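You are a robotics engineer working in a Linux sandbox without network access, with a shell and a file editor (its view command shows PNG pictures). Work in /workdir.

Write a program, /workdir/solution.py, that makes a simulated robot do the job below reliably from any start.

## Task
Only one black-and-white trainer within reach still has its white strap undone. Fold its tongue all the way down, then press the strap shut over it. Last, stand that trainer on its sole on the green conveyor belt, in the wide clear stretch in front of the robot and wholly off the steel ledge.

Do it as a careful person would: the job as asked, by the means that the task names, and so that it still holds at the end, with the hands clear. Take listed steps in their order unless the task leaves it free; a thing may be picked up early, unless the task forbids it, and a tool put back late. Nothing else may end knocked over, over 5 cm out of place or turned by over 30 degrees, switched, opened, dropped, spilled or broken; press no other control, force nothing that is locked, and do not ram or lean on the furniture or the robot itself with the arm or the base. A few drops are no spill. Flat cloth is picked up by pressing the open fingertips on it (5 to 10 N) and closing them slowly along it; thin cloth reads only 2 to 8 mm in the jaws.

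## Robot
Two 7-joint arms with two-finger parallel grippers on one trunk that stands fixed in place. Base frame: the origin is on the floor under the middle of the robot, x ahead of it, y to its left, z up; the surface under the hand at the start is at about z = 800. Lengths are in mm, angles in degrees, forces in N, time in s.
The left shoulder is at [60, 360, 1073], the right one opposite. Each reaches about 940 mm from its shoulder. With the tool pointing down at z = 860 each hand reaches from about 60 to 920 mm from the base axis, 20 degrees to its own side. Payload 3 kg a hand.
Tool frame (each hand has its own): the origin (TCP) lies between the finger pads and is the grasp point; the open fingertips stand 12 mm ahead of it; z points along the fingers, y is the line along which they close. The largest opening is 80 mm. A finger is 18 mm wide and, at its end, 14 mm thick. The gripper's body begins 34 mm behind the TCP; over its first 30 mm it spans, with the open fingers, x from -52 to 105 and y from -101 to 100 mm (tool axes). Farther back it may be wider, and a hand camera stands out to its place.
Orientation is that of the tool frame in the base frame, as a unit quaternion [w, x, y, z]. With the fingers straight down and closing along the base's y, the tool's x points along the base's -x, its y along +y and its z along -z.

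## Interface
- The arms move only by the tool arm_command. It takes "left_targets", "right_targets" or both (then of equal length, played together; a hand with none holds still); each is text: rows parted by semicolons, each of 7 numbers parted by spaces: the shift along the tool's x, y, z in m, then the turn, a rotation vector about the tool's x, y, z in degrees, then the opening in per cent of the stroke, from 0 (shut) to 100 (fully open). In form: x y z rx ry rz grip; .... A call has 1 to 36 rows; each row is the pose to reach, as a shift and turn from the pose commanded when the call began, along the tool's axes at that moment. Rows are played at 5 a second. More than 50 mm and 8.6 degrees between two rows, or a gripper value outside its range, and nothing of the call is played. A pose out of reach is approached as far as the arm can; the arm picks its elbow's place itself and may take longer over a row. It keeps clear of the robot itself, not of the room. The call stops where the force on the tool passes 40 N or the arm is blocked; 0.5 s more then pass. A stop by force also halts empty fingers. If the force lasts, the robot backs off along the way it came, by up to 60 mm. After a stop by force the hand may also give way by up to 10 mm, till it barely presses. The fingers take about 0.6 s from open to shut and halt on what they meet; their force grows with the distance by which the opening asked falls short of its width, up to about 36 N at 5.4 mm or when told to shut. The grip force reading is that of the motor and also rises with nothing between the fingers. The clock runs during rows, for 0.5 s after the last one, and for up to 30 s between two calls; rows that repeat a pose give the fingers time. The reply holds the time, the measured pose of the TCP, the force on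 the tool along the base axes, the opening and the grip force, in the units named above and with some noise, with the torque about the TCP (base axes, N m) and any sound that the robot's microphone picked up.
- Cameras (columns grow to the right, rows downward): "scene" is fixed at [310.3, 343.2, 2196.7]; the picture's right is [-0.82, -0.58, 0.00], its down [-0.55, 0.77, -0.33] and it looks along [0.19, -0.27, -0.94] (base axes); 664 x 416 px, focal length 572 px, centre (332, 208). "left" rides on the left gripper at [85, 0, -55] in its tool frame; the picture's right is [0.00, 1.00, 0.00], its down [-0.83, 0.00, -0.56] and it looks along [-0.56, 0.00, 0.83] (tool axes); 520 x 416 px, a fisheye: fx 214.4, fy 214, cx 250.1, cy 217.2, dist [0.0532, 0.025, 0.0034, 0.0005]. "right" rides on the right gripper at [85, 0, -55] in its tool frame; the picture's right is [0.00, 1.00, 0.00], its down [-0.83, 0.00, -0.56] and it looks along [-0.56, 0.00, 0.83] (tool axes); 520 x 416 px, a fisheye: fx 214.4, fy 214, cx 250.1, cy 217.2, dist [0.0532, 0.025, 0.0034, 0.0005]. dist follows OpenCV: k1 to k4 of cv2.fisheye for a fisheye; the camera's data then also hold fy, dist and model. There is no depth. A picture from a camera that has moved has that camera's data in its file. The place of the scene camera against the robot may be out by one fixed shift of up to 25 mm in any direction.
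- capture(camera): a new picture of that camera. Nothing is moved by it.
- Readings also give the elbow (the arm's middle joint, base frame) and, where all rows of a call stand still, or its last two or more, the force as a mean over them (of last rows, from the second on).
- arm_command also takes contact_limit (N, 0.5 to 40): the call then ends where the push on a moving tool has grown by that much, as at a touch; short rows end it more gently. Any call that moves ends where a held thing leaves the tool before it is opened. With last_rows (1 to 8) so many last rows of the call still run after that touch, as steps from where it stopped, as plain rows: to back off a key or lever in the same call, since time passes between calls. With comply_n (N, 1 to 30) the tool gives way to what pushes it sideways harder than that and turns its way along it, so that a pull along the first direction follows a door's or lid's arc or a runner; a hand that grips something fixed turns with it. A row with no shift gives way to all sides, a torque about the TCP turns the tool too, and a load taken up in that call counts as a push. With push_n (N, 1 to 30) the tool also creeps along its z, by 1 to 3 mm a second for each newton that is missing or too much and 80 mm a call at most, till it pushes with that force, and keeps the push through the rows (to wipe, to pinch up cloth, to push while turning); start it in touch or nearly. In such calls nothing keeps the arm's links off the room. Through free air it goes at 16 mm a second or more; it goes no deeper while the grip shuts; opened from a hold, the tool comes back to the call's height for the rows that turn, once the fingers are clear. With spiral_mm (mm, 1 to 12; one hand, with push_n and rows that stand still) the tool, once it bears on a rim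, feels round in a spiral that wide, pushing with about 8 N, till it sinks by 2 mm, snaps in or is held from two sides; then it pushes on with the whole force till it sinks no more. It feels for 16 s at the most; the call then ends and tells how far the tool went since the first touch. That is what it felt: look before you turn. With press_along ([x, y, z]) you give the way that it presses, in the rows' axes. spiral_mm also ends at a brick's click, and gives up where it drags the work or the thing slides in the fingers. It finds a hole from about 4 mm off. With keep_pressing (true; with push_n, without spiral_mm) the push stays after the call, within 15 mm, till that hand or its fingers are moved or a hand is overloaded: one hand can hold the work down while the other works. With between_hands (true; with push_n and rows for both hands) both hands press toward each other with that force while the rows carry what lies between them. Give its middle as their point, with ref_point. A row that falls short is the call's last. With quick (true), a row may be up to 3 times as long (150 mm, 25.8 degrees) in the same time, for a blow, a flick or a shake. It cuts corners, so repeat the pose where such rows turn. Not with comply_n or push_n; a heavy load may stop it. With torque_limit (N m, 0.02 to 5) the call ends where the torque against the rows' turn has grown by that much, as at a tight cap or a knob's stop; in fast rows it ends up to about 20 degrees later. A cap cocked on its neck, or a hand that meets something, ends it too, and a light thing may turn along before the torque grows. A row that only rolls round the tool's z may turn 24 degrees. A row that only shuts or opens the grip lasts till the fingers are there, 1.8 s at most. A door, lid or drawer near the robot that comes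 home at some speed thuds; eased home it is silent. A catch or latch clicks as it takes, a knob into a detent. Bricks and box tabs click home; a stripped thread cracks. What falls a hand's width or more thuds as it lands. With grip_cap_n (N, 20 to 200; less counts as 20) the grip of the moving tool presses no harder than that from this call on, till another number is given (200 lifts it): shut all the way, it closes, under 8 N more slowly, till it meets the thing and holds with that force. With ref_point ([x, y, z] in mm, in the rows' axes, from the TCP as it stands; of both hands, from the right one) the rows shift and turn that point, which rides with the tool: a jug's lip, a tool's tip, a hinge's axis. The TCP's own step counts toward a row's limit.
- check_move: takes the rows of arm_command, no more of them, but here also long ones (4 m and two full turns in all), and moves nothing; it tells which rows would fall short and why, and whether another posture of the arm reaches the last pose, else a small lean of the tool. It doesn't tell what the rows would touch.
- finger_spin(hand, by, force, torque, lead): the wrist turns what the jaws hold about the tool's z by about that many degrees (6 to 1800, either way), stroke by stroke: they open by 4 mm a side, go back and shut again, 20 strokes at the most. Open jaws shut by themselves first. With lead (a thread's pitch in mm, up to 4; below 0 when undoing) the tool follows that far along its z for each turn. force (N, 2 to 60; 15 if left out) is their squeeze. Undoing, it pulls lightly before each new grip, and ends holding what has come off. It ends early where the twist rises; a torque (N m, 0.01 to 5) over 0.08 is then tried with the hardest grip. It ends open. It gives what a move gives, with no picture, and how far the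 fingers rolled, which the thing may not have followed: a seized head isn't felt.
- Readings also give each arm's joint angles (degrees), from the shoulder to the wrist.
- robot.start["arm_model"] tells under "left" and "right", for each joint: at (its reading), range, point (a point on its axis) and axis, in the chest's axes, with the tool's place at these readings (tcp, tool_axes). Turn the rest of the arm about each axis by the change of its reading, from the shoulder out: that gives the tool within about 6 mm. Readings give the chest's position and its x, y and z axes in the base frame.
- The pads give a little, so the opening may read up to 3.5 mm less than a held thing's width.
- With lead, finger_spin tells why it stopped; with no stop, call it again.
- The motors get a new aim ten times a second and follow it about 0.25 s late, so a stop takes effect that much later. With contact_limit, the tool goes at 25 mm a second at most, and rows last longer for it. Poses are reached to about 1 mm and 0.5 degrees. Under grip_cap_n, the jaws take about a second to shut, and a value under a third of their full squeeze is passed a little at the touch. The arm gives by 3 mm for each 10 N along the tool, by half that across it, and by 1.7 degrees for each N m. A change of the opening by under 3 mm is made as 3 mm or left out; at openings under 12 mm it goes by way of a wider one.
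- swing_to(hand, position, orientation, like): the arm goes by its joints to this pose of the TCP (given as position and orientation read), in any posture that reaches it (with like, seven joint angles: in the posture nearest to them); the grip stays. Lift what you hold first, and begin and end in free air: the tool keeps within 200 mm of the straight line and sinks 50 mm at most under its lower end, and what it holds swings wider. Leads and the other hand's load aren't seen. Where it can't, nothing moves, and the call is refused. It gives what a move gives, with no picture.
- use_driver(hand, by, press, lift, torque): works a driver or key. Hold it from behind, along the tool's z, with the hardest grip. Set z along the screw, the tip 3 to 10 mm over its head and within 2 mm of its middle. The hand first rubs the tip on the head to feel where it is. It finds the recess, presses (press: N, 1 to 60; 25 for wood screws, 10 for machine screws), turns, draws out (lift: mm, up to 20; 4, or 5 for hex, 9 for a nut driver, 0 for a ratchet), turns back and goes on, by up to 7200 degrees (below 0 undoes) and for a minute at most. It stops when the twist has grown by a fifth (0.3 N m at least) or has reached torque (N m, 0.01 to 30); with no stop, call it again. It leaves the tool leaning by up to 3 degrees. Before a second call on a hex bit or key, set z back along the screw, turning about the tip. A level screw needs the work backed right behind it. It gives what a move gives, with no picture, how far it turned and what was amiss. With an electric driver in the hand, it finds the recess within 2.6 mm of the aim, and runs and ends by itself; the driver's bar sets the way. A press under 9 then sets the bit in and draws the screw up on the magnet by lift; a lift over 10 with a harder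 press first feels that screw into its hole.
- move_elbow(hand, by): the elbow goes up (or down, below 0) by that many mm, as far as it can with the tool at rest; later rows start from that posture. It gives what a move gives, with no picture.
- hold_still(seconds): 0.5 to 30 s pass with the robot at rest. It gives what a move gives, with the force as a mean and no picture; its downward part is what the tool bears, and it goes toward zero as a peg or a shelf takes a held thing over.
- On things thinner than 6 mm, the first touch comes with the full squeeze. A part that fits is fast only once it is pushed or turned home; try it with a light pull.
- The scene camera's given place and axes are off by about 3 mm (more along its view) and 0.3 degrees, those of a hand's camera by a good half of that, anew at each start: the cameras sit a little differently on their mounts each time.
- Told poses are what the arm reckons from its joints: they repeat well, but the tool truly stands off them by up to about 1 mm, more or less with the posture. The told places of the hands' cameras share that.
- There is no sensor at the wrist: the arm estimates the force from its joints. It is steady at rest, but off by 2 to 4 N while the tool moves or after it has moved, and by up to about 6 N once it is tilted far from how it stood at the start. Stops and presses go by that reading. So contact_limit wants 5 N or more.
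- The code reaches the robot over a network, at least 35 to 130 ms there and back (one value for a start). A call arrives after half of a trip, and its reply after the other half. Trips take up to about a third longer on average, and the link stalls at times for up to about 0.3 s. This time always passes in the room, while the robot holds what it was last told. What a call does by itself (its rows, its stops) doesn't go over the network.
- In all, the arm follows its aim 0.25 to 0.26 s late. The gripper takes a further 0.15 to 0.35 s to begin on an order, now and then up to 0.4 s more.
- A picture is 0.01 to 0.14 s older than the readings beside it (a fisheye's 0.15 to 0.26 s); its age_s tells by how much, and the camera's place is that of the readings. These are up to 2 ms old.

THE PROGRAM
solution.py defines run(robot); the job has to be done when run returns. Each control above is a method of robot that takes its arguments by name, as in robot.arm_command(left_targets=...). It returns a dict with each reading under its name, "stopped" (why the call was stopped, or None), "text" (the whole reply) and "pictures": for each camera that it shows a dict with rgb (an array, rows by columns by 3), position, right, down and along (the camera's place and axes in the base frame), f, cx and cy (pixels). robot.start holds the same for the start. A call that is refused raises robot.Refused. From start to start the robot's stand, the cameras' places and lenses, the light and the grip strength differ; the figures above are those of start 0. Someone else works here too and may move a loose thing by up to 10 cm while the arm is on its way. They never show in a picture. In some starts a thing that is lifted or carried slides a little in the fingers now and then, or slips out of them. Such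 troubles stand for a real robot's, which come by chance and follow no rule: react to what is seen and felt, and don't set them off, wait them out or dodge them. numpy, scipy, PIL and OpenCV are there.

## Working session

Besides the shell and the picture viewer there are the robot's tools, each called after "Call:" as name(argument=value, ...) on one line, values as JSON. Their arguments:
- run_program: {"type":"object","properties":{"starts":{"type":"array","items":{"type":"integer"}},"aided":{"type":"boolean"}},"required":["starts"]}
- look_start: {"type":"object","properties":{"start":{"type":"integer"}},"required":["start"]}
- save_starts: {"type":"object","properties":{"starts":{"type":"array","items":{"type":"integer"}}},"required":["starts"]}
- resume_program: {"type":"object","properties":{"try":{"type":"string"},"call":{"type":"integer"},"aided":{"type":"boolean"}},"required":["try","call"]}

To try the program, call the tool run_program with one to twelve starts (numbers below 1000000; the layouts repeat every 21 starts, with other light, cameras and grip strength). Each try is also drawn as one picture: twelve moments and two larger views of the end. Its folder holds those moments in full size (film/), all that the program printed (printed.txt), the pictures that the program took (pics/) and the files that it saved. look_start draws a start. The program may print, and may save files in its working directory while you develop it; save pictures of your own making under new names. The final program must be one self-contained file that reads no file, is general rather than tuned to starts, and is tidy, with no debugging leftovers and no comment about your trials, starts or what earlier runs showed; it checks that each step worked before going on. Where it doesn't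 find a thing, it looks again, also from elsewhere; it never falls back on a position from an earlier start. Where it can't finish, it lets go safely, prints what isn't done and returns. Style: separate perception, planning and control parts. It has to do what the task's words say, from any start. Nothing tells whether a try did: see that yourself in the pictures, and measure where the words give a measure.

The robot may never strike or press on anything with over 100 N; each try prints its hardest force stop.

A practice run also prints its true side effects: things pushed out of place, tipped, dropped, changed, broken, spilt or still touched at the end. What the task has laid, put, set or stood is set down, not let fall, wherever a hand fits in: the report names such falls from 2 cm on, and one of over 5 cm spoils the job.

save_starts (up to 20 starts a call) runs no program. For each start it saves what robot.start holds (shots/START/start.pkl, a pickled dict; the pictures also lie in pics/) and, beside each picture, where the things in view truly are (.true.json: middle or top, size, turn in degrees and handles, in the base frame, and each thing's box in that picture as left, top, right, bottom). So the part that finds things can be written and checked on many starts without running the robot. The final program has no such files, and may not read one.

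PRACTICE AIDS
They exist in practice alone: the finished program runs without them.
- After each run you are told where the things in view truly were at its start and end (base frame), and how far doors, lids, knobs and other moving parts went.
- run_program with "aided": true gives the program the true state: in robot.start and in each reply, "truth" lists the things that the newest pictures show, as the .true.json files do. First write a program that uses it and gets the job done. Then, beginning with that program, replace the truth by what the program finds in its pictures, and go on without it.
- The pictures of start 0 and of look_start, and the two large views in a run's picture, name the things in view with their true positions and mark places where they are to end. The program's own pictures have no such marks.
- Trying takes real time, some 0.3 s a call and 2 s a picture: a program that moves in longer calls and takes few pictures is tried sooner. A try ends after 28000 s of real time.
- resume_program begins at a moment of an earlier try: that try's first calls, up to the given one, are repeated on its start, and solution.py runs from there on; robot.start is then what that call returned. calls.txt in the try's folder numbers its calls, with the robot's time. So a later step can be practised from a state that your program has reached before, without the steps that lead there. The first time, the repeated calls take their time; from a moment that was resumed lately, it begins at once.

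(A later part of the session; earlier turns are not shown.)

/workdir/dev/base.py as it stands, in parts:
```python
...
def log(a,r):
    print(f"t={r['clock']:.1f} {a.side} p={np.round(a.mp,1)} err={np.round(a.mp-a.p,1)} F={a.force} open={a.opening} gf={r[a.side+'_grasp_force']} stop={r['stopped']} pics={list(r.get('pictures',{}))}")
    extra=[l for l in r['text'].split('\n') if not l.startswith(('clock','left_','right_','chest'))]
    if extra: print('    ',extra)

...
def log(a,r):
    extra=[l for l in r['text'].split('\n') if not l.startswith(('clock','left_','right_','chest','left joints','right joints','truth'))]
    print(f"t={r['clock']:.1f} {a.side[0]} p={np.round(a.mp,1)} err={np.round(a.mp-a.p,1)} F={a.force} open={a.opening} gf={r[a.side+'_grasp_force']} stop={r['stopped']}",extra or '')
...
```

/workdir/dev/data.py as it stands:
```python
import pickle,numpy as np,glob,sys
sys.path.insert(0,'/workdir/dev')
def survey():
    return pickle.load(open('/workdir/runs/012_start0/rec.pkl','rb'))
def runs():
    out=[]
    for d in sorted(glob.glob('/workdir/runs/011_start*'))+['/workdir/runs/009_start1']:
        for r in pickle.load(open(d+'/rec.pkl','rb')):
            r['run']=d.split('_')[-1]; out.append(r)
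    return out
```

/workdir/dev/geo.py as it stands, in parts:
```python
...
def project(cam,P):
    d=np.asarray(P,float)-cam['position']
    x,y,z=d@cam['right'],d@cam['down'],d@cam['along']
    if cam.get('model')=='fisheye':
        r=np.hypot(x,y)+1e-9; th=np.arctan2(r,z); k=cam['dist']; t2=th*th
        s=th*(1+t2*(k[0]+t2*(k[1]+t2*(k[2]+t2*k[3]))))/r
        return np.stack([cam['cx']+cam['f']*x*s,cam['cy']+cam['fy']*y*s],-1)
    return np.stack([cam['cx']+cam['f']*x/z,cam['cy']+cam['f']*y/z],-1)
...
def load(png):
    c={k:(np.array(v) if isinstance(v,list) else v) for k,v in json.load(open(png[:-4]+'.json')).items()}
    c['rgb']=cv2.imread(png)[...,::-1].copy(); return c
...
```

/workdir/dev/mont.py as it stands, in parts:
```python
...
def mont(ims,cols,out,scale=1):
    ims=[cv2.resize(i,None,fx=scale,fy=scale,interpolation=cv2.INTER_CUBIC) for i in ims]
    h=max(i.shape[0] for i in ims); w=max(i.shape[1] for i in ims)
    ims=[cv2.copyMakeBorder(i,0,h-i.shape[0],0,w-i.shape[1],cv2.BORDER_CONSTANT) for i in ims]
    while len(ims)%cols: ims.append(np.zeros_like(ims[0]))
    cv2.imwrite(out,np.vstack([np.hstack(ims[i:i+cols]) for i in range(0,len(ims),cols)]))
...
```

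View /workdir/tmp/a.png

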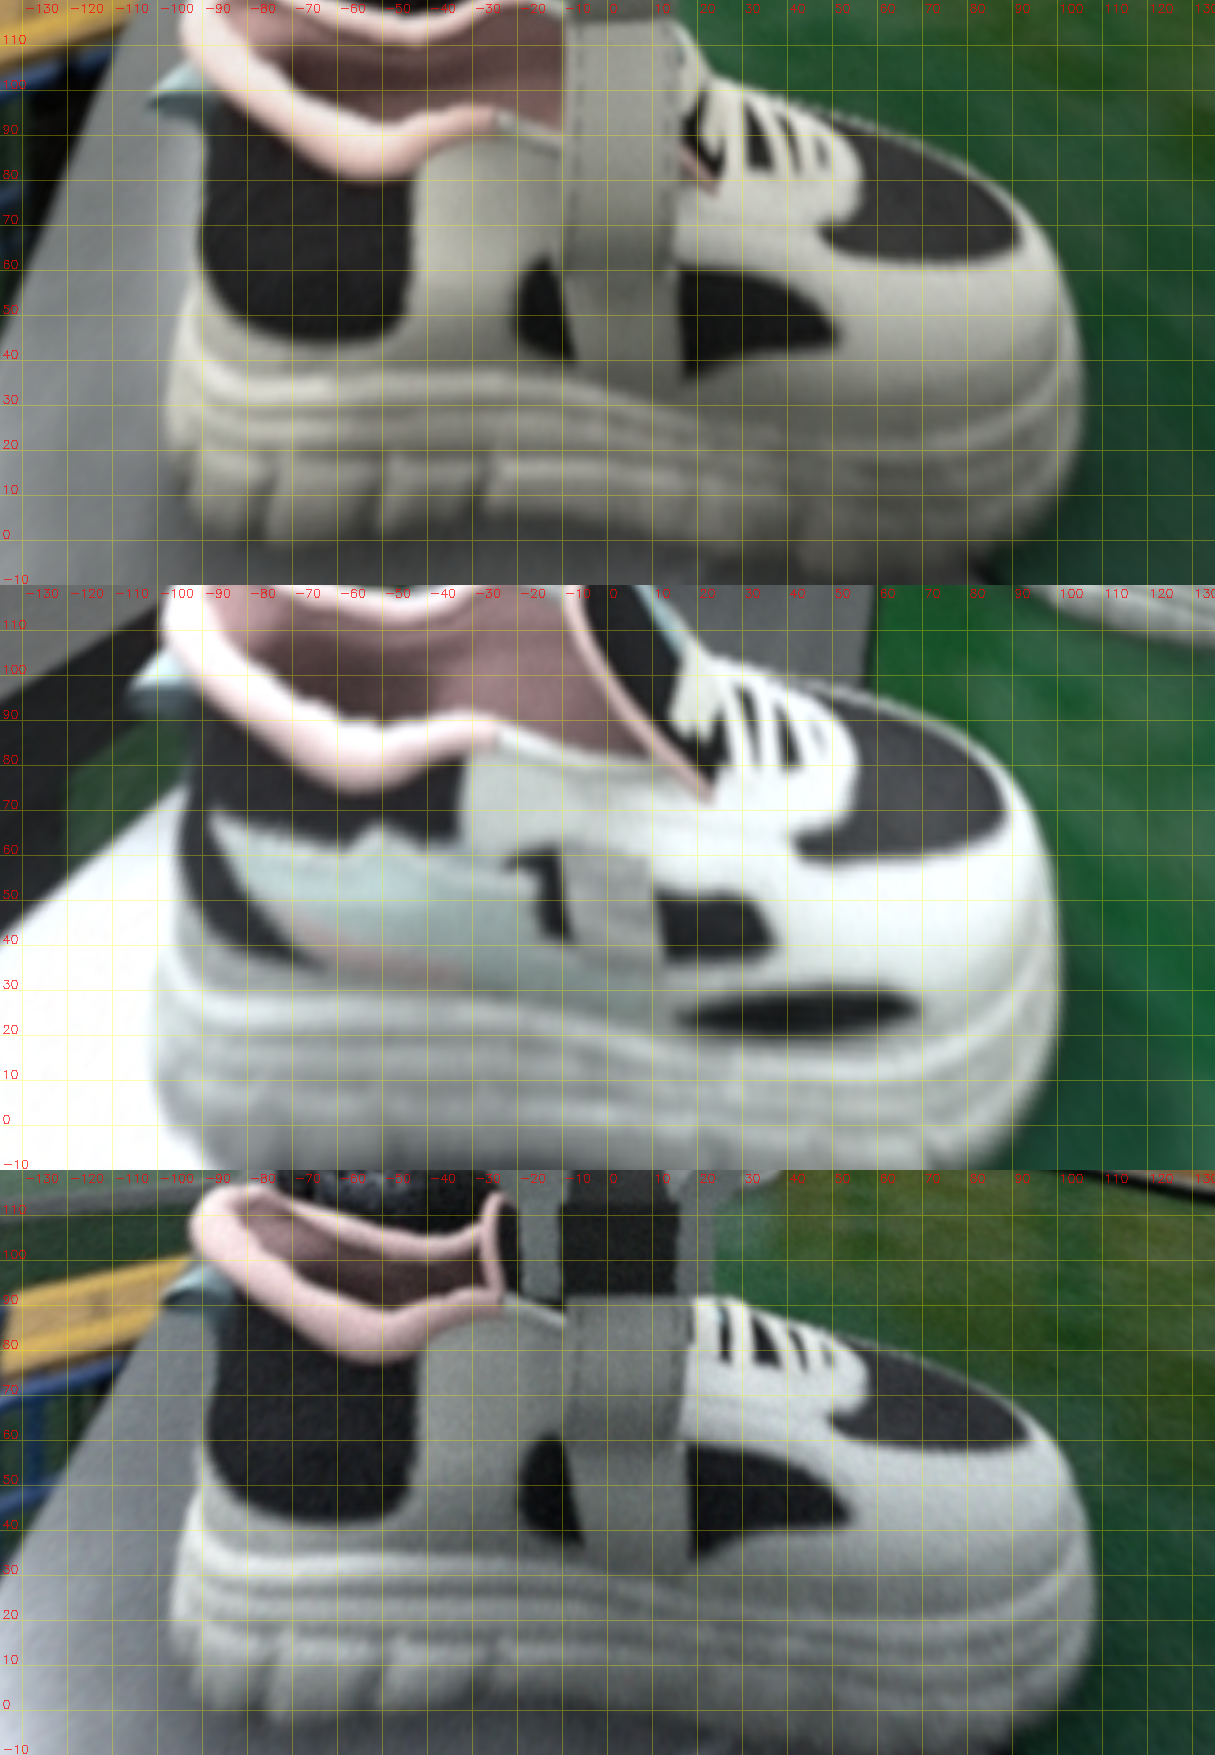

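```bash
cd /workdir; cat > dev/model.py <<'E'
import numpy as np, cv2, pickle, copy
from scipy.spatial.transform import Rotation as Rot
from geo import project, frame
TOP=800.
M0=dict(
 sole=[(-112,-12,12),(-100,-29,12),(-62,-38,12),(-28,-38,12),(20,-41,12),(60,-43,15),(95,-33,20),(118,-10,28),
       (118,4,28),(95,28,20),(60,41,15),(20,42,12),(-28,40,12),(-62,40,12),(-100,30,12),(-112,12,12)],
 top=[(-107,-7,101),(-99,-18,97),(-62,-29,74),(-28,-33,82),(20,-24,72),(60,-22,56),(95,-18,48),(113,-8,40),
       (113,4,40),(95,14,48),(60,22,56),(20,24,72),(-28,33,82),(-62,29,74),(-99,18,97),(-107,7,101)],
 heel_r=[(-102,-16,92),(-104,-22,50),(-70,-33,42),(-46,-35,45),(-45,-31,74),(-62,-29,69)],
 heel_l=[(-102,16,92),(-62,29,69),(-34,33,77),(-34,35,60),(-80,30,61),(-104,20,58)],
 side_r=[(16,-36,58),(17,-39,35),(53,-38,38),(38,-35,52)],
 side_l=[(11,36,51),(30,36,50),(38,38,38),(12,39,37)],
 toe=[(45,28,50),(57,21,54),(66,11,56),(68,-3,56),(62,-20,53),(51,-25,50),(70,-27,47),(92,-23,45),(104,-15,44),(109,-4,44),(106,6,44),(97,15,45),(72,24,48)],
 laces=[(28,18,69),(28,-18,69),(56,-10,62),(56,9,62)],
 mouth=[(-99,0,102),(-94,-11,99),(-82,-15,88),(-62,-20,77),(-45,-23,80),(-27,-28,82),(-5,-27,74),(28,-16,69),(28,16,69),(-5,27,74),(-27,28,82),(-45,23,80),(-62,20,77),(-82,15,88),(-94,11,99)],
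 insole=[(-100,0,23),(-92,-18,23),(-70,-26,23),(-30,-25,23),(20,-33,23),(90,0,23),(20,34,23),(-30,29,23),(-70,27,23),(-92,19,23)],
 disc=[(-60,1,23)],
 tongue=[(-35,0,100),(-33,-17,95),(-27,-28,85),(0,-25,77),(28,-18,67),(31,0,74),(28,18,67),(0,25,77),(-27,28,85),(-33,17,95)],
 face=[(-31,0,100),(-29,-16,95),(-24,-26,86),(0,-24,78),(16,-20,74),(14,0,84),(16,20,74),(0,24,78),(-24,26,86),(-29,16,95)],
 tab=[(-21,-7,100),(12,-5,86),(12,5,86),(-21,7,100)],
 strap_a=[(-10,-38.5,62),(-10,-36,76),(-10,-25,87),(-10,-10,92),(-10,8,92),(-10,22,87),(-10,33,77),(-10,39,60),(-10,41,40)],
 strap_b=[(14,-38.5,62),(14,-35,72),(14,-24,82),(14,-10,87),(14,8,87),(14,22,82),(14,33,73),(14,39,60),(14,41,40)],
 pivots=[(31,0,68),(2,-38.5,62),(2,8,90)],
 axis=[(1,0,0)],
 tones=[(255,40,150),(170,15,80),(200,170,255)],  # white,dark,laces; lining,insole,disc; tab,back,strap
)
M0={k:np.array(v,float) for k,v in M0.items()}
def rot(axis,deg):
    a=np.asarray(axis,float); a=a/np.sqrt(a@a); t=np.radians(deg); K=np.array([[0,-a[2],a[1]],[a[2],0,-a[0]],[-a[1],a[0],0]])
    return np.eye(3)+np.sin(t)*K+(1-np.cos(t))*K@K
RING=np.array([(np.cos(a),np.sin(a),0) for a in np.radians(np.arange(0,360,45))])*10.5
def shape(M,tongue,strap):
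    S=dict(M); S['disc']=M['disc']+RING
    pt,ps,pe=M['pivots']; Rt=rot([0,1,0],tongue); ax=np.array([100,*M['axis'][0,1:]])
    Rs=rot(ax,strap); Re=rot(ax,0.8*strap)
    for k in('tongue','face','tab'): S[k]=(M[k]-pt)@Rt.T+pt
    for k in('strap_a','strap_b'):
        P=M[k].copy(); P[5:]=(P[5:]-pe)@Re.T+pe; S[k]=(P-ps)@Rs.T+ps
    for k in('pivots','axis','tones'): del S[k]
    names=list(S); cut=np.cumsum([0]+[len(S[k]) for k in names])
    return np.vstack([S[k] for k in names]),{k:slice(a,b) for k,a,b in zip(names,cut,cut[1:])},M['tones']
class Sight:
    def __init__(s,pic,centre,along,size,scale,flat=False):
        s.eye=np.asarray(pic['position'],float); s.o=np.asarray(centre,float)
        n=np.array([0,0,1.]) if flat else (s.eye-s.o)/np.linalg.norm(s.eye-s.o)
        a=along-n*(n@along); a/=np.linalg.norm(a); b=np.cross(a,n)
        s.axes=np.array([a,b,n]); s.scale=scale; w,h=int(size[0]/scale),int(size[1]/scale); s.mid=np.array([w-1,h-1])/2
        x,y=np.meshgrid((np.arange(w)-s.mid[0])*scale,(np.arange(h)-s.mid[1])*scale)
        P=s.o+x[...,None]*a+y[...,None]*b
        px=project(pic,P).astype(np.float32); H,W=pic['rgb'].shape[:2]
        s.rgb=cv2.remap(pic['rgb'],px[...,0],px[...,1],cv2.INTER_LINEAR)
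        s.valid=(px[...,0]>0)&(px[...,0]<W-1)&(px[...,1]>0)&(px[...,1]<H-1)
        if pic.get('model')=='fisheye':
            d=P-s.eye; s.valid&=(d@pic['down']<0.23*(d@pic['along']))&(np.hypot(px[...,0]-pic['cx'],px[...,1]-pic['cy'])<250)
        s.img=np.sqrt(s.rgb[...,0].astype(np.float32))
        s.dist=(s.eye-s.o)@n; s.foot=s.axes[:2]@(s.eye-s.o)
    def pixels(s,P):
        d=(P-s.eye)@s.axes.T
        return (s.foot+d[:,:2]*s.dist/np.maximum(-d[:,2:],10))/s.scale+s.mid
def draw(sight,sh,x,y,deg,hand=1):
    P,ix,T=sh; c,s_=np.cos(np.radians(deg)),np.sin(np.radians(deg))
    W=P@np.array([[c,s_,0],[-s_*hand,c*hand,0],[0,0,1]])+[x,y,TOP]
    px=np.round(sight.pixels(W)*16).astype(np.int32)
    im=np.zeros(sight.img.shape,np.uint8)
    (white,dark,laces),(lining,insole,disc),(tab,back,strap)=np.clip(T,1,255).astype(int).tolist()
    fill=lambda q,t,on=im:cv2.fillPoly(on,[q],t,shift=4)
    front=lambda q:cv2.contourArea(q,True)*hand<0
    so,to=px[ix['sole']],px[ix['top']]
    for i in range(7):
        j=[i,i+1,14-i,15-i]; fill(cv2.convexHull(np.vstack([so[j],to[j]])),white)
    for k,t in(('heel_r',dark),('heel_l',dark),('side_r',dark),('side_l',dark),('toe',dark),('laces',laces)):
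        if front(px[ix[k]]): fill(px[ix[k]],t)
    inner=np.full_like(im,lining); fill(px[ix['insole']],insole,inner); fill(px[ix['disc']],disc,inner)
    m=np.zeros_like(im); fill(px[ix['mouth']],1,m); cv2.copyTo(inner,m,im)
    if front(px[ix['face']]):
        fill(px[ix['tongue']],white); fill(px[ix['face']],dark); fill(px[ix['tab']],tab)
    else: fill(px[ix['tongue']],back)
    a,b=px[ix['strap_a']],px[ix['strap_b']]
    for i in range(8):
        q=np.array([a[i],b[i],b[i+1],a[i+1]])
        if front(q) or W[ix['strap_a']][i:i+2,2].min()>TOP+80: fill(q,strap)
    return im
def ncc(sight,im):
    m=((im>0)&sight.valid).view(np.uint8); n=cv2.countNonZero(m)
    if n<50: return 0.
    t=im.astype(np.float32)
    mt,st=cv2.meanStdDev(t,mask=m); mi,si=cv2.meanStdDev(sight.img,mask=m)
    return float((cv2.mean(t*sight.img,m)[0]-mt[0,0]*mi[0,0])/(st[0,0]*si[0,0]+1e-6))
def near(pic,x,y,deg,scale=0.8):
    return Sight(pic,[x,y,TOP+65],np.array([np.cos(np.radians(deg)),np.sin(np.radians(deg)),0]),(320,190),scale)
def overlay(sg,im):
    a=sg.rgb[...,::-1].copy(); a[~sg.valid]//=2; a=cv2.resize(a,None,fx=1.5,fy=1.5,interpolation=cv2.INTER_CUBIC)
    b=cv2.resize(im,a.shape[1::-1],interpolation=cv2.INTER_NEAREST); e=(b!=np.roll(b,1,0))|(b!=np.roll(b,1,1)); a[e]=(0,0,255); return a
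E
cat > dev/fitset.py <<'E'
from data import *; from model import *
def items():
    out=[]
    for i,r in enumerate(survey()):
        if r['tag'] in('push','part'): continue
        out.append(dict(pic=r['pic'],pose=[*r['shoe']['centre'][:2],r['shoe']['yaw']+90],ang=(r['ang']['ongue'],r['ang']['strap']),name=f's{i}',run='0'))
    for i,c in enumerate(pickle.load(open('/workdir/runs/003_start0/shots.pkl','rb'))):
        out.append(dict(pic=c,pose=[502,42,-25],ang=(35,60),name=f'o{i}',run='0'))
    for r in runs():
        if r['tag'] in('top0','top1','top2','top3','pre_grasp','placed','pre_tongue','pre_strap'):
            a={'top0':(35,60),'pre_tongue':(35,60),'top1':(0,60),'pre_strap':(0,60)}.get(r['tag'],(0,0))
            out.append(dict(pic=r['pic'],pose=[*r['shoe']['centre'][:2],r['shoe']['yaw']+90],ang=a,name=r['run'][5:]+r['tag'],run=r['run']))
    return out
E
cd dev; python -c "
from fitset import *; from mont import mont; import time
I=items(); print(len(I))
ims=[]
for it in I[::8][:15]:
    sg=near(it['pic'],*it['pose']); t=time.time(); im=draw(sg,shape(M0,*it['ang']),*it['pose']); s=ncc(sg,im); print(it['name'],round(s,3),round(time.time()-t,4)); ims.append(overlay(sg,im))
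mont(ims,3,'../tmp/a.png')
"
```

```text
125
s0 0.782 0.004
s8 0.635 0.0008
s16 0.67 0.0008
s24 0.743 0.0008
s47 0.732 0.0008
o0 0.807 0.0008
o8 0.755 0.0008
19pre_strap 0.481 0.0008
2pre_strap 0.469 0.0008
3pre_strap 0.46 0.0008
4pre_strap 0.58 0.0008
5pre_strap 0.602 0.0008
6pre_strap 0.457 0.0007
7pre_strap 0.382 0.0007
8pre_strap 0.485 0.0007
```

View /workdir/tmp/a.png

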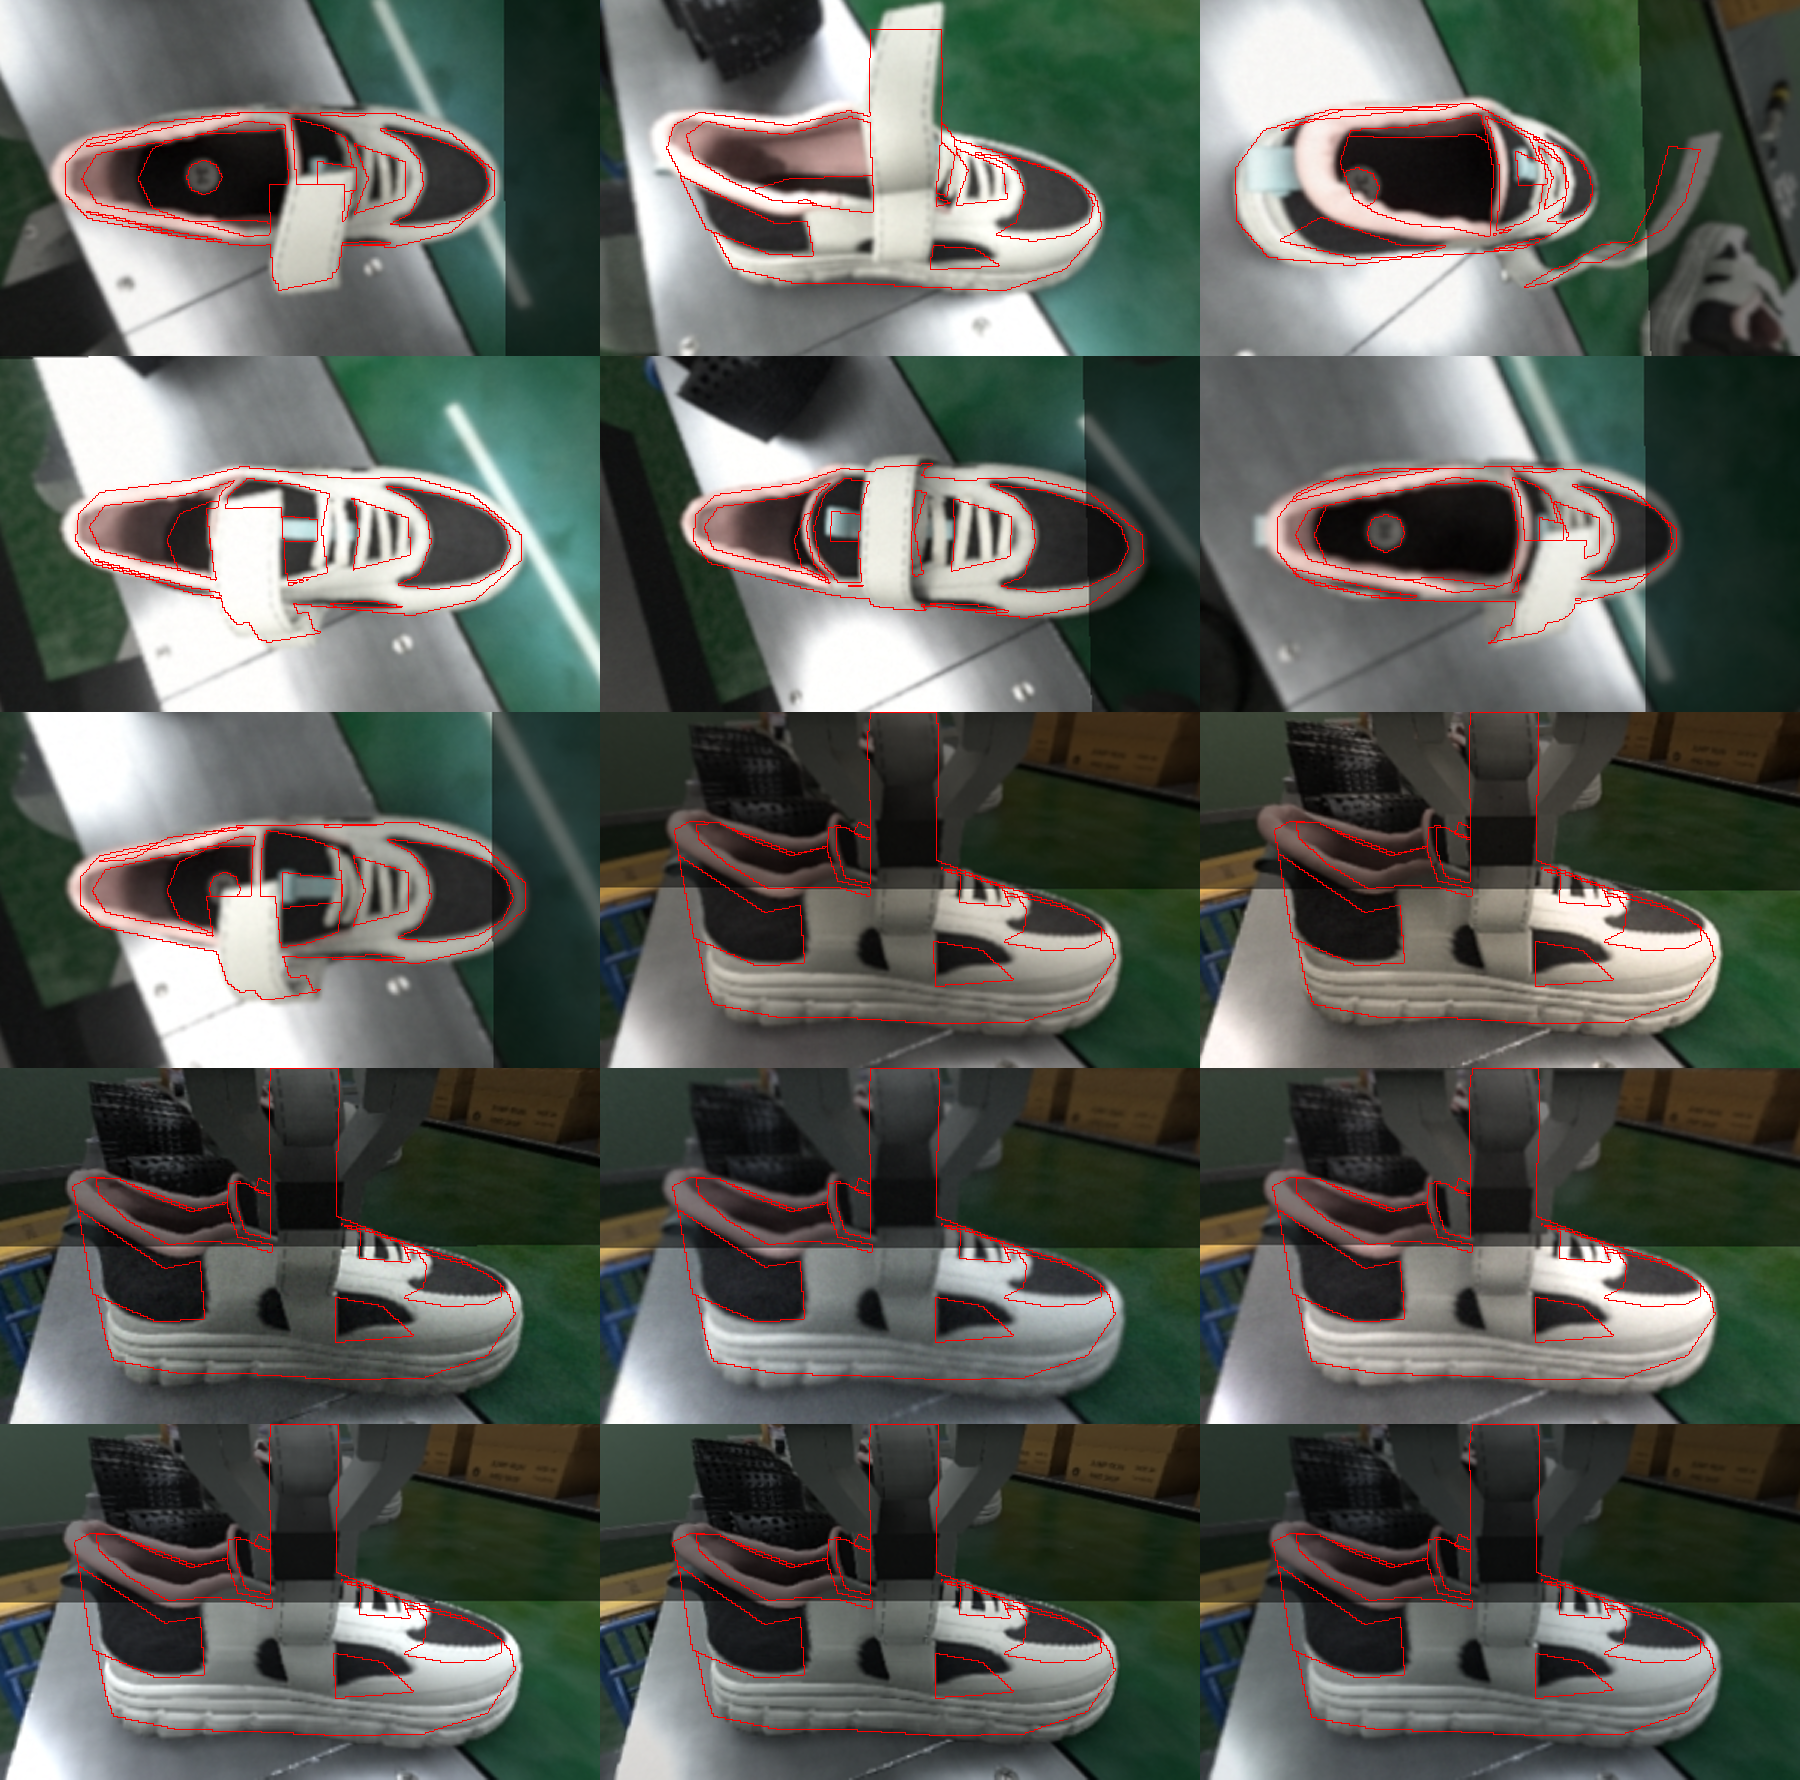

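```bash
cd /workdir/dev; cat > fit.py <<'E'
from fitset import *; import time,sys
cv2.setNumThreads(1)
I=items()
keep=[]
for it in I:
    n=it['name']
    if n[0] in 'so':
        if n in('s2','s16','s44','o3','o2','s13'): continue
        keep.append(it)
    elif n.endswith(('pre_strap',)):
        if n[0] in '25': keep.append(it)
    elif n[0] in '2357' or n.endswith('pre_grasp'): keep.append(it)
I=keep; print(len(I))
for it in I: it['sg']=near(it['pic'],*it['pose'],scale=1.0); it['p']=np.array(it['pose'],float); it['ang']=tuple(int(round(a)) for a in it['ang'])
M=copy.deepcopy(M0)
def total(M):
    sh={a:shape(M,*a) for a in {it['ang'] for it in I}}; t=0
    for it in I:
        im=draw(it['sg'],sh[it['ang']],*it['p']); t+=ncc(it['sg'],im)+0.12*np.log(cv2.countNonZero(im))
    return t/len(I)-sum(((M[k]-M0[k])**2).sum() for k in M if k!='tones')*1.5e-6
def poses():
    for it in I:
        sh=shape(M,*it['ang']); f=lambda p:ncc(it['sg'],draw(it['sg'],sh,*p))-0.002*((p-it['pose'])**2).sum(); b=f(it['p'])
        for st in(1,0.5,0.5,0.25):
            for k in range(3):
                for sg in(1,-1):
                    q=it['p'].copy(); q[k]+=sg*st*(0.6 if k==2 else 1); s=f(q)
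                    if s>b: b=s; it['p']=q
best=total(M)
for sweep,st in enumerate([3,2,2,1,1,1,1]):
    if sweep>1: poses(); best=total(M)
    for k in M:
        if k=='sole': continue
        for i in range(len(M[k])):
            for j in range(3):
                d=st*(8 if k=='tones' else 1)
                if k=='tones' and (i,j)==(0,0): continue
                if k=='axis' and j==0: continue
                for sg in(1,-1):
                    ok=False
                    while True:
                        M[k][i,j]+=sg*d; s=total(M)
                        if s>best+1e-6: best=s; ok=True
                        else: M[k][i,j]-=sg*d; break
                    if ok: break
    print(sweep,best,np.mean([ncc(it['sg'],draw(it['sg'],shape(M,*it['ang']),*it['p'])) for it in I]),flush=True)
    pickle.dump(M,open('M1.pkl','wb'))
E
time python fit.py
```

```text
82
0 1.9722040008305026 0.8213057783350346
1 1.9882197246896733 0.8358135676321985
2 2.031982386799535 0.8793682145258876
3 2.0384385891026775 0.8856734184716478
4 2.0404451865052393 0.8877779382259932
5 2.0414049467666944 0.8886151970699702
6 2.041850491895659 0.8889297217880979
real	2m43.410s
user	2m43.455s
sys	0m0.124s
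```

```bash
cd /workdir/dev; python -c "
from fitset import *; from mont import mont; import time
M=pickle.load(open('M1.pkl','rb'))
for k in M: print(k,[tuple(int(round(x)) for x in p) for p in M[k]])
I=items()
ims=[]
for it in I[:54:6]+[i for i in I if i['run']=='start4']:
    sg=near(it['pic'],*it['pose']); im=draw(sg,shape(M,*it['ang']),*it['pose']); ims.append(overlay(sg,im))
mont(ims[:15],3,'../tmp/a.png')
"
```

```text
sole [(-112, -12, 12), (-100, -29, 12), (-62, -38, 12), (-28, -38, 12), (20, -41, 12), (60, -43, 15), (95, -33, 20), (118, -10, 28), (118, 4, 28), (95, 28, 20), (60, 41, 15), (20, 42, 12), (-28, 40, 12), (-62, 40, 12), (-100, 30, 12), (-112, 12, 12)]
top [(-117, 0, 101), (-102, -17, 96), (-58, -29, 74), (-29, -31, 87), (20, -27, 73), (59, -21, 56), (103, -28, 42), (116, -9, 39), (110, 3, 39), (94, 14, 47), (60, 22, 55), (19, 30, 71), (-28, 34, 87), (-66, 32, 75), (-103, 18, 100), (-107, 7, 101)]
heel_r [(-98, -21, 91), (-99, -22, 46), (-75, -33, 41), (-46, -34, 45), (-44, -31, 80), (-58, -29, 74)]
heel_l [(-103, 21, 87), (-63, 29, 69), (-32, 34, 80), (-34, 32, 59), (-79, 30, 60), (-103, 21, 57)]
side_r [(11, -34, 63), (16, -39, 40), (50, -38, 46), (45, -35, 54)]
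side_l [(12, 38, 56), (33, 36, 51), (37, 39, 41), (14, 40, 34)]
toe [(46, 27, 58), (60, 20, 56), (69, 8, 56), (69, -6, 58), (61, -19, 57), (51, -25, 56), (68, -25, 54), (87, -23, 51), (106, -12, 46), (109, -4, 43), (106, 6, 44), (95, 15, 47), (71, 24, 49)]
laces [(24, 20, 66), (21, -21, 71), (51, -7, 63), (53, 8, 61)]
mouth [(-97, 0, 87), (-93, -9, 93), (-73, -15, 84), (-45, -20, 82), (-35, -23, 89), (-22, -23, 85), (-4, -22, 77), (29, -14, 68), (30, 15, 64), (-4, 24, 75), (-27, 25, 84), (-40, 23, 83), (-53, 20, 77), (-78, 15, 85), (-92, 12, 88)]
insole [(-102, -3, 26), (-92, -22, 25), (-72, -28, 23), (-26, -24, 20), (22, -30, 25), (90, 0, 23), (22, 33, 23), (-32, 25, 25), (-72, 28, 26), (-94, 27, 31)]
disc [(-60, 1, 24)]
tongue [(-36, -1, 103), (-33, -18, 94), (-28, -25, 84), (-2, -19, 77), (37, -15, 67), (30, 0, 78), (23, 20, 68), (0, 21, 79), (-25, 29, 81), (-33, 21, 93)]
face [(-31, -2, 105), (-29, -16, 95), (-25, -24, 88), (1, -24, 78), (9, -22, 74), (10, 1, 81), (13, 15, 75), (3, 24, 78), (-23, 27, 84), (-29, 16, 97)]
tab [(-23, -5, 100), (10, -3, 80), (11, 4, 80), (-23, 7, 100)]
strap_a [(-10, -38, 62), (-10, -37, 76), (-10, -23, 91), (-8, -12, 92), (-9, 8, 94), (-9, 26, 91), (-13, 38, 76), (-7, 44, 52), (-4, 45, 37)]
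strap_b [(14, -40, 61), (14, -37, 71), (13, -26, 88), (15, -12, 90), (15, 8, 90), (15, 30, 85), (12, 39, 68), (11, 39, 71), (17, 45, 34)]
pivots [(28, 0, 68), (2, -38, 62), (2, 8, 90)]
axis [(1, 0, 0)]
tones [(255, 88, 206), (146, 15, 96), (200, 234, 255)]
```

View /workdir/tmp/a.png

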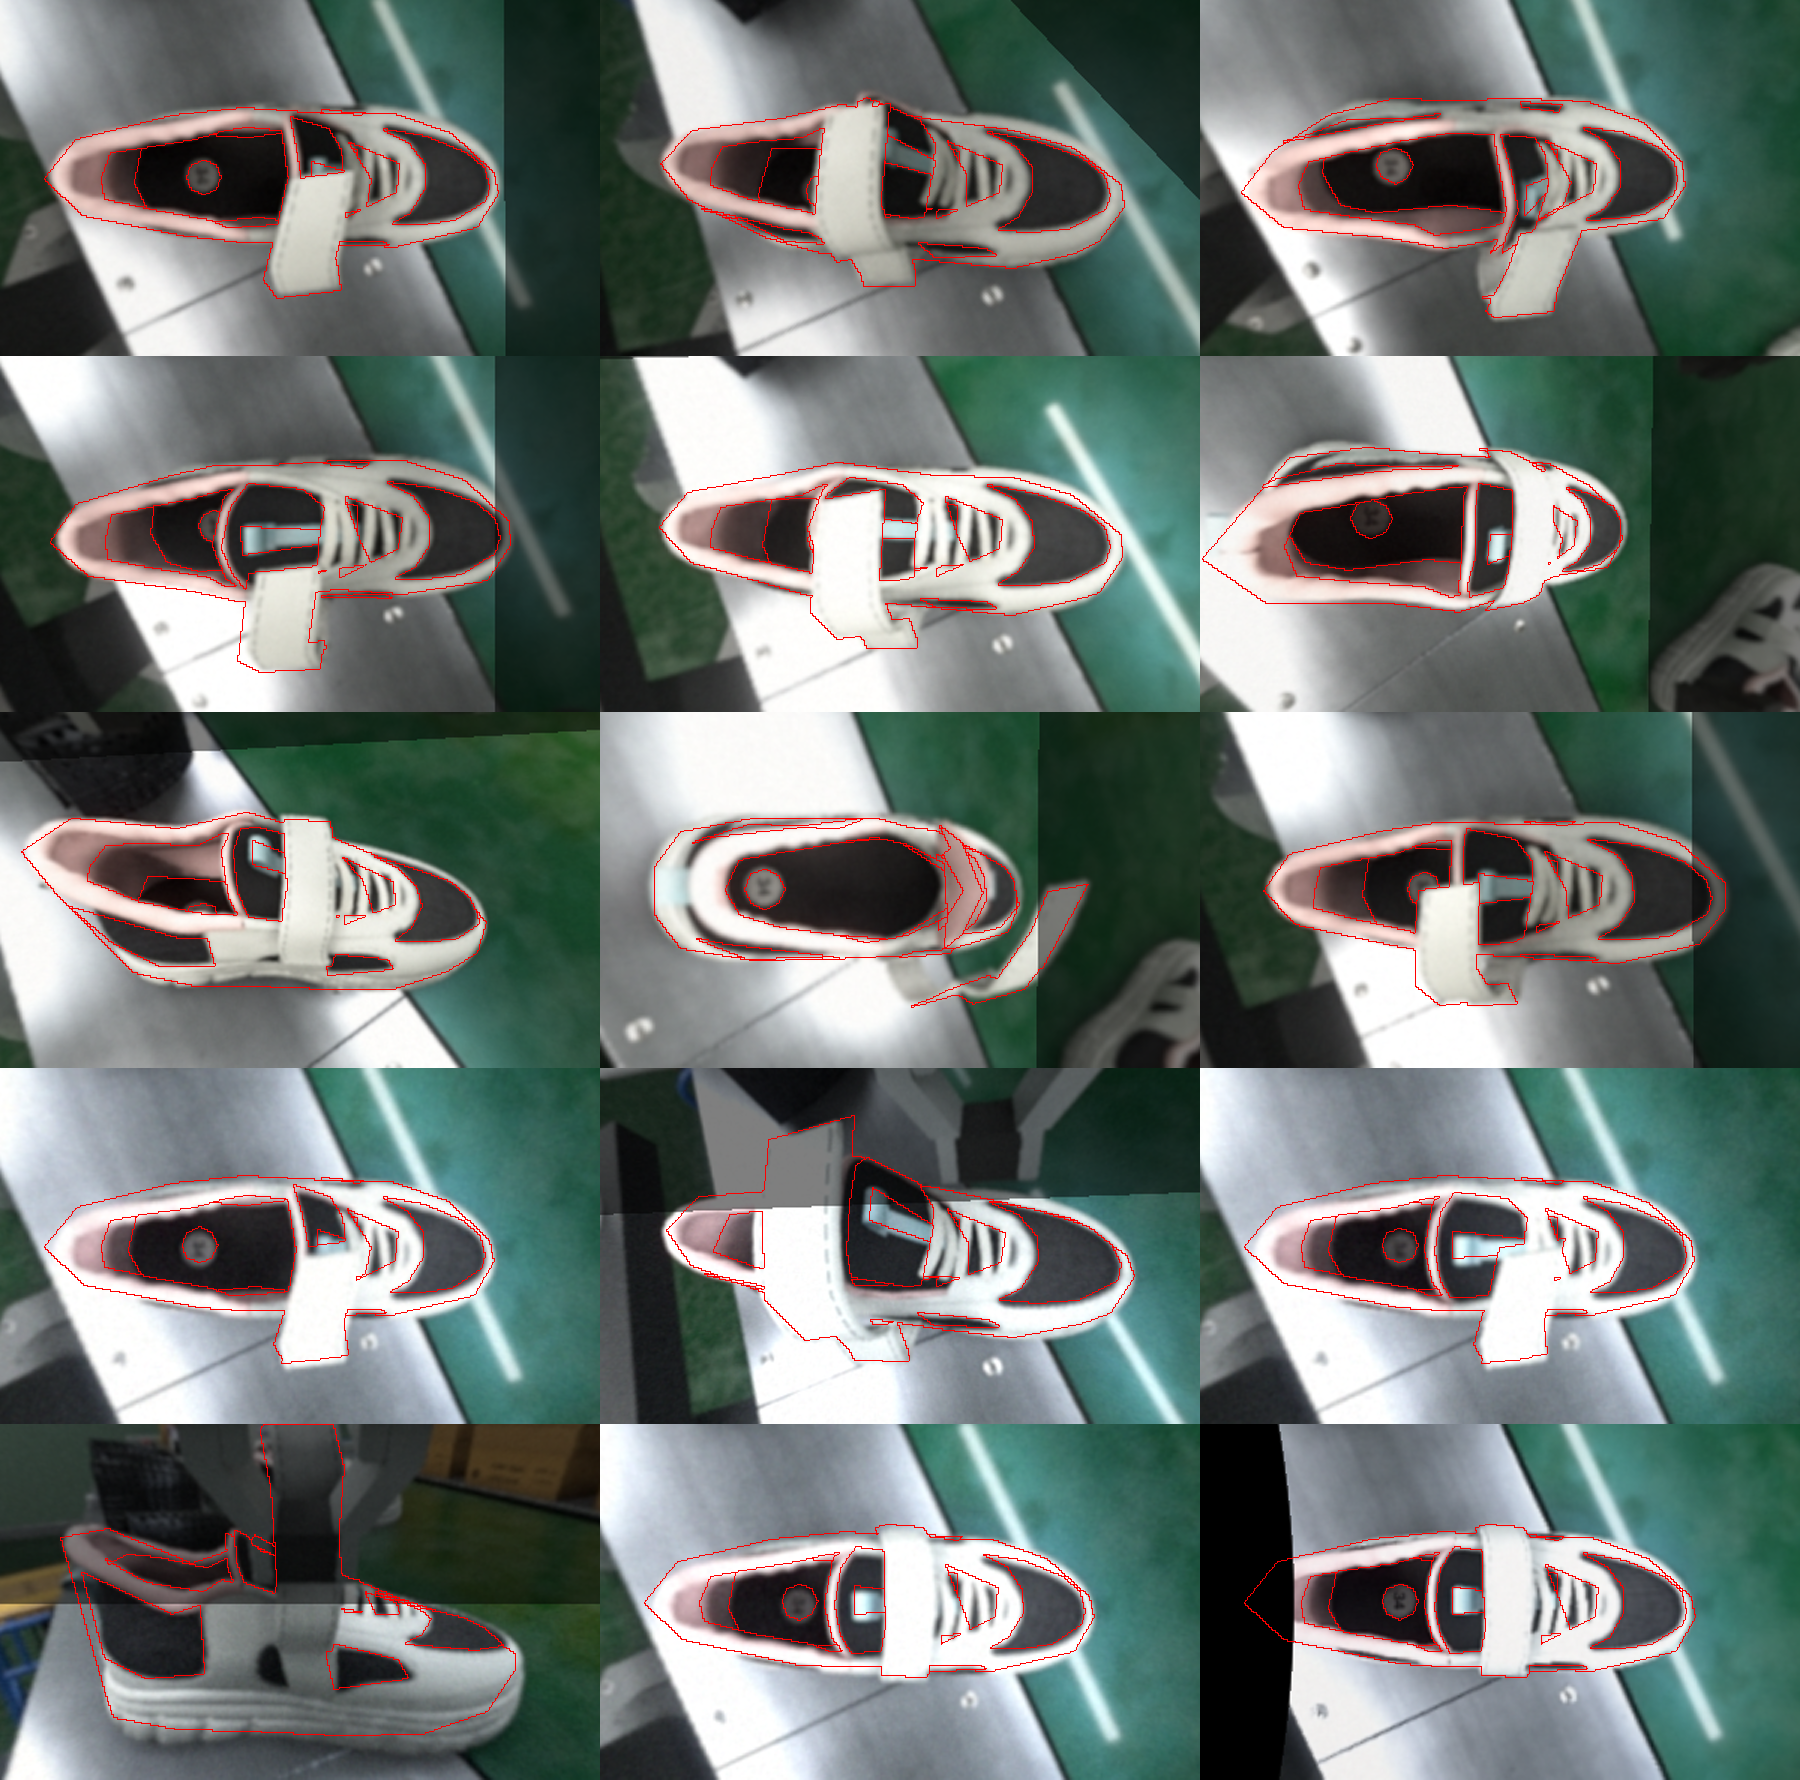

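```bash
cd /workdir/dev; cat > p_head.py <<'E'
"""Fold a trainer's tongue, press its strap shut, and stand the trainer on the conveyor belt.

Lengths are in mm, angles in degrees, forces in N.  A trainer's own frame has its origin on the surface
under its middle, u toward the toe, v from the strap's root toward its free end, and z up.
"""
from dataclasses import dataclass, replace
from functools import lru_cache

import cv2
import numpy as np
from scipy.spatial.transform import Rotation

X, Y, Z = np.eye(3)


def turn(axis, degrees):
    """The rotation matrix of a turn about a unit axis."""
    return Rotation.from_rotvec(np.radians(degrees) * axis).as_matrix()


def wrap(degrees):
    return (degrees + 180) % 360 - 180

E
cat > p_model.py <<'E'

SURFACE = 800.0
SHAPE = dict(
 sole=[(-112,12,12),(-100,29,12),(-62,39,12),(-28,39,12),(20,41,12),(60,42,15),(95,30,20),(117,7,28)],
 top=[(-112,7,102),(-102,18,98),(-62,30,74),(-28,33,87),(20,28,72),(60,22,56),(98,18,45),(113,5,39)],
 mouth=[(-97,4,88),(-92,11,90),(-75,15,84),(-50,20,80),(-27,24,85),(-4,23,76),(29,15,66)],
 insole=[(-102,8,26),(-93,23,27),(-72,28,24),(-28,25,22),(22,32,24),(90,10,23)],
 laces=[(52,8,62),(23,20,68)],
 tongue=[(-36,6,102),(-33,19,94),(-27,27,83),(0,21,78),(28,18,67),(30,6,77)],
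 face=[(-31,5,104),(-29,16,96),(-24,26,86),(2,24,78),(11,19,75),(10,5,81)],
 tab=[(-23,6,100),(10,4,80)],
 toe=[(46,27,58),(60,20,56),(69,8,56),(69,-6,58),(61,-19,57),(51,-25,56),(68,-25,54),(87,-23,51),(106,-12,46),(109,-4,43),(106,6,44),(95,15,47),(71,24,49)],
 heel_r=[(-98,-21,91),(-99,-22,46),(-75,-33,41),(-46,-34,45),(-44,-31,80),(-58,-29,74)],
 heel_l=[(-103,21,87),(-63,29,69),(-32,34,80),(-34,32,59),(-79,30,60),(-103,21,57)],
 side_r=[(14,-35,62),(16,-39,40),(50,-38,46),(42,-35,55)],
 side_l=[(12,38,56),(33,36,51),(37,39,41),(14,40,34)],
 strap=[(2,-39,62),(2,-37,74),(2,-25,89),(3,-11,91),(3,8,92),(3,27,88),(2,38,73),(4,43,52),(6,45,36)],
 edge=[(12,0,-2)],
 disc=[(-60,1,24)],
 pivots=[(30,0,68),(2,-38,62),(2,8,91)],
 tones=[(255,88,206),(146,15,96),(200,234,255)],
)
E
cat > model2.py <<'E'
from model import *
import p_model
M0={k:np.array(v,float) for k,v in p_model.SHAPE.items()}
SYM=('sole','top','mouth','insole','laces','tongue','face','tab')
_shape=shape
def shape(M,tongue,strap):
    N={k:(np.vstack([v*[1,-1,1],v[::-1]]) if k in SYM else v) for k,v in M.items() if k not in('strap','edge')}
    N['strap_a']=M['strap']-M['edge']; N['strap_b']=M['strap']+M['edge']; N['axis']=np.array([[1.,0,0]])
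    N['laces']=N['laces'][::-1]
    return _shape(N,tongue,strap)
E
sed -e 's/from fitset import \*/from fitset import *; from model2 import */' -e 's/M1.pkl/M2.pkl/' -e 's/\[3,2,2,1,1,1,1\]/[2,2,1,1,1,1]/' -e 's/if sweep>1: poses/if sweep>=0: poses/' -e "s/if k=='sole': continue/if k=='sole' or k=='pivots': continue/" fit.py > fit2.py
time python fit2.py; python -c "
from fitset import *; from model2 import *; from mont import mont; import time
M=pickle.load(open('M2.pkl','rb'))
for k in M: print(k,[tuple(int(round(x)) for x in p) for p in M[k]])
I=items()
ims=[]
for it in I[:54:9]+[i for i in I if i['run']=='start4'][2:]:
    sg=near(it['pic'],*it['pose']); im=draw(sg,shape(M,*it['ang']),*it['pose']); ims.append(overlay(sg,im))
mont(ims[:12],3,'../tmp/a.png')
"
```

```text
82
0 2.0367620908506803 0.8781937801042843
1 2.040413538737595 0.8816850990210412
2 2.0420462473012893 0.8830174886616649
3 2.0435282486915 0.8847211646403812
4 2.0439656180594405 0.8850607202096438
5 2.044078496823752 0.8851752418148344
sole [(-112, 12, 12), (-100, 29, 12), (-62, 39, 12), (-28, 39, 12), (20, 41, 12), (60, 42, 15), (95, 30, 20), (117, 7, 28)]
top [(-115, 4, 101), (-102, 18, 96), (-63, 32, 75), (-30, 32, 88), (19, 30, 72), (60, 19, 54), (104, 20, 41), (112, 5, 37)]
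mouth [(-96, 4, 86), (-91, 11, 90), (-75, 15, 84), (-49, 20, 80), (-29, 24, 87), (-3, 23, 77), (24, 15, 66)]
insole [(-100, 8, 27), (-89, 26, 29), (-73, 28, 25), (-28, 25, 22), (22, 30, 28), (90, 9, 23)]
laces [(51, 8, 63), (19, 21, 68)]
tongue [(-36, 3, 102), (-33, 19, 94), (-27, 29, 81), (-2, 19, 80), (24, 18, 67), (27, 3, 75)]
face [(-31, 2, 104), (-29, 16, 97), (-24, 26, 85), (2, 24, 78), (10, 19, 75), (10, 4, 80)]
tab [(-23, 6, 100), (10, 4, 80)]
toe [(46, 27, 58), (60, 19, 58), (69, 6, 57), (69, -6, 58), (61, -19, 59), (51, -25, 58), (67, -25, 54), (86, -23, 51), (104, -14, 46), (109, -5, 43), (106, 6, 45), (95, 15, 47), (71, 24, 50)]
heel_r [(-97, -21, 91), (-99, -24, 47), (-75, -33, 41), (-46, -36, 45), (-45, -31, 79), (-59, -29, 74)]
heel_l [(-101, 21, 89), (-60, 29, 69), (-31, 34, 83), (-33, 32, 59), (-74, 30, 61), (-102, 21, 55)]
side_r [(12, -35, 62), (16, -39, 40), (51, -38, 47), (41, -34, 55)]
side_l [(11, 38, 57), (34, 36, 51), (37, 38, 42), (13, 39, 36)]
strap [(3, -39, 61), (1, -37, 73), (2, -25, 90), (3, -13, 91), (3, 6, 92), (3, 29, 88), (0, 39, 71), (4, 44, 52), (7, 45, 36)]
edge [(12, 0, -2)]
disc [(-60, 0, 25)]
pivots [(30, 0, 68), (2, -38, 62), (2, 8, 91)]
tones [(255, 88, 206), (146, 15, 96), (200, 234, 255)]
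real	1m37.309s
user	1m37.167s
sys	0m0.110s
```

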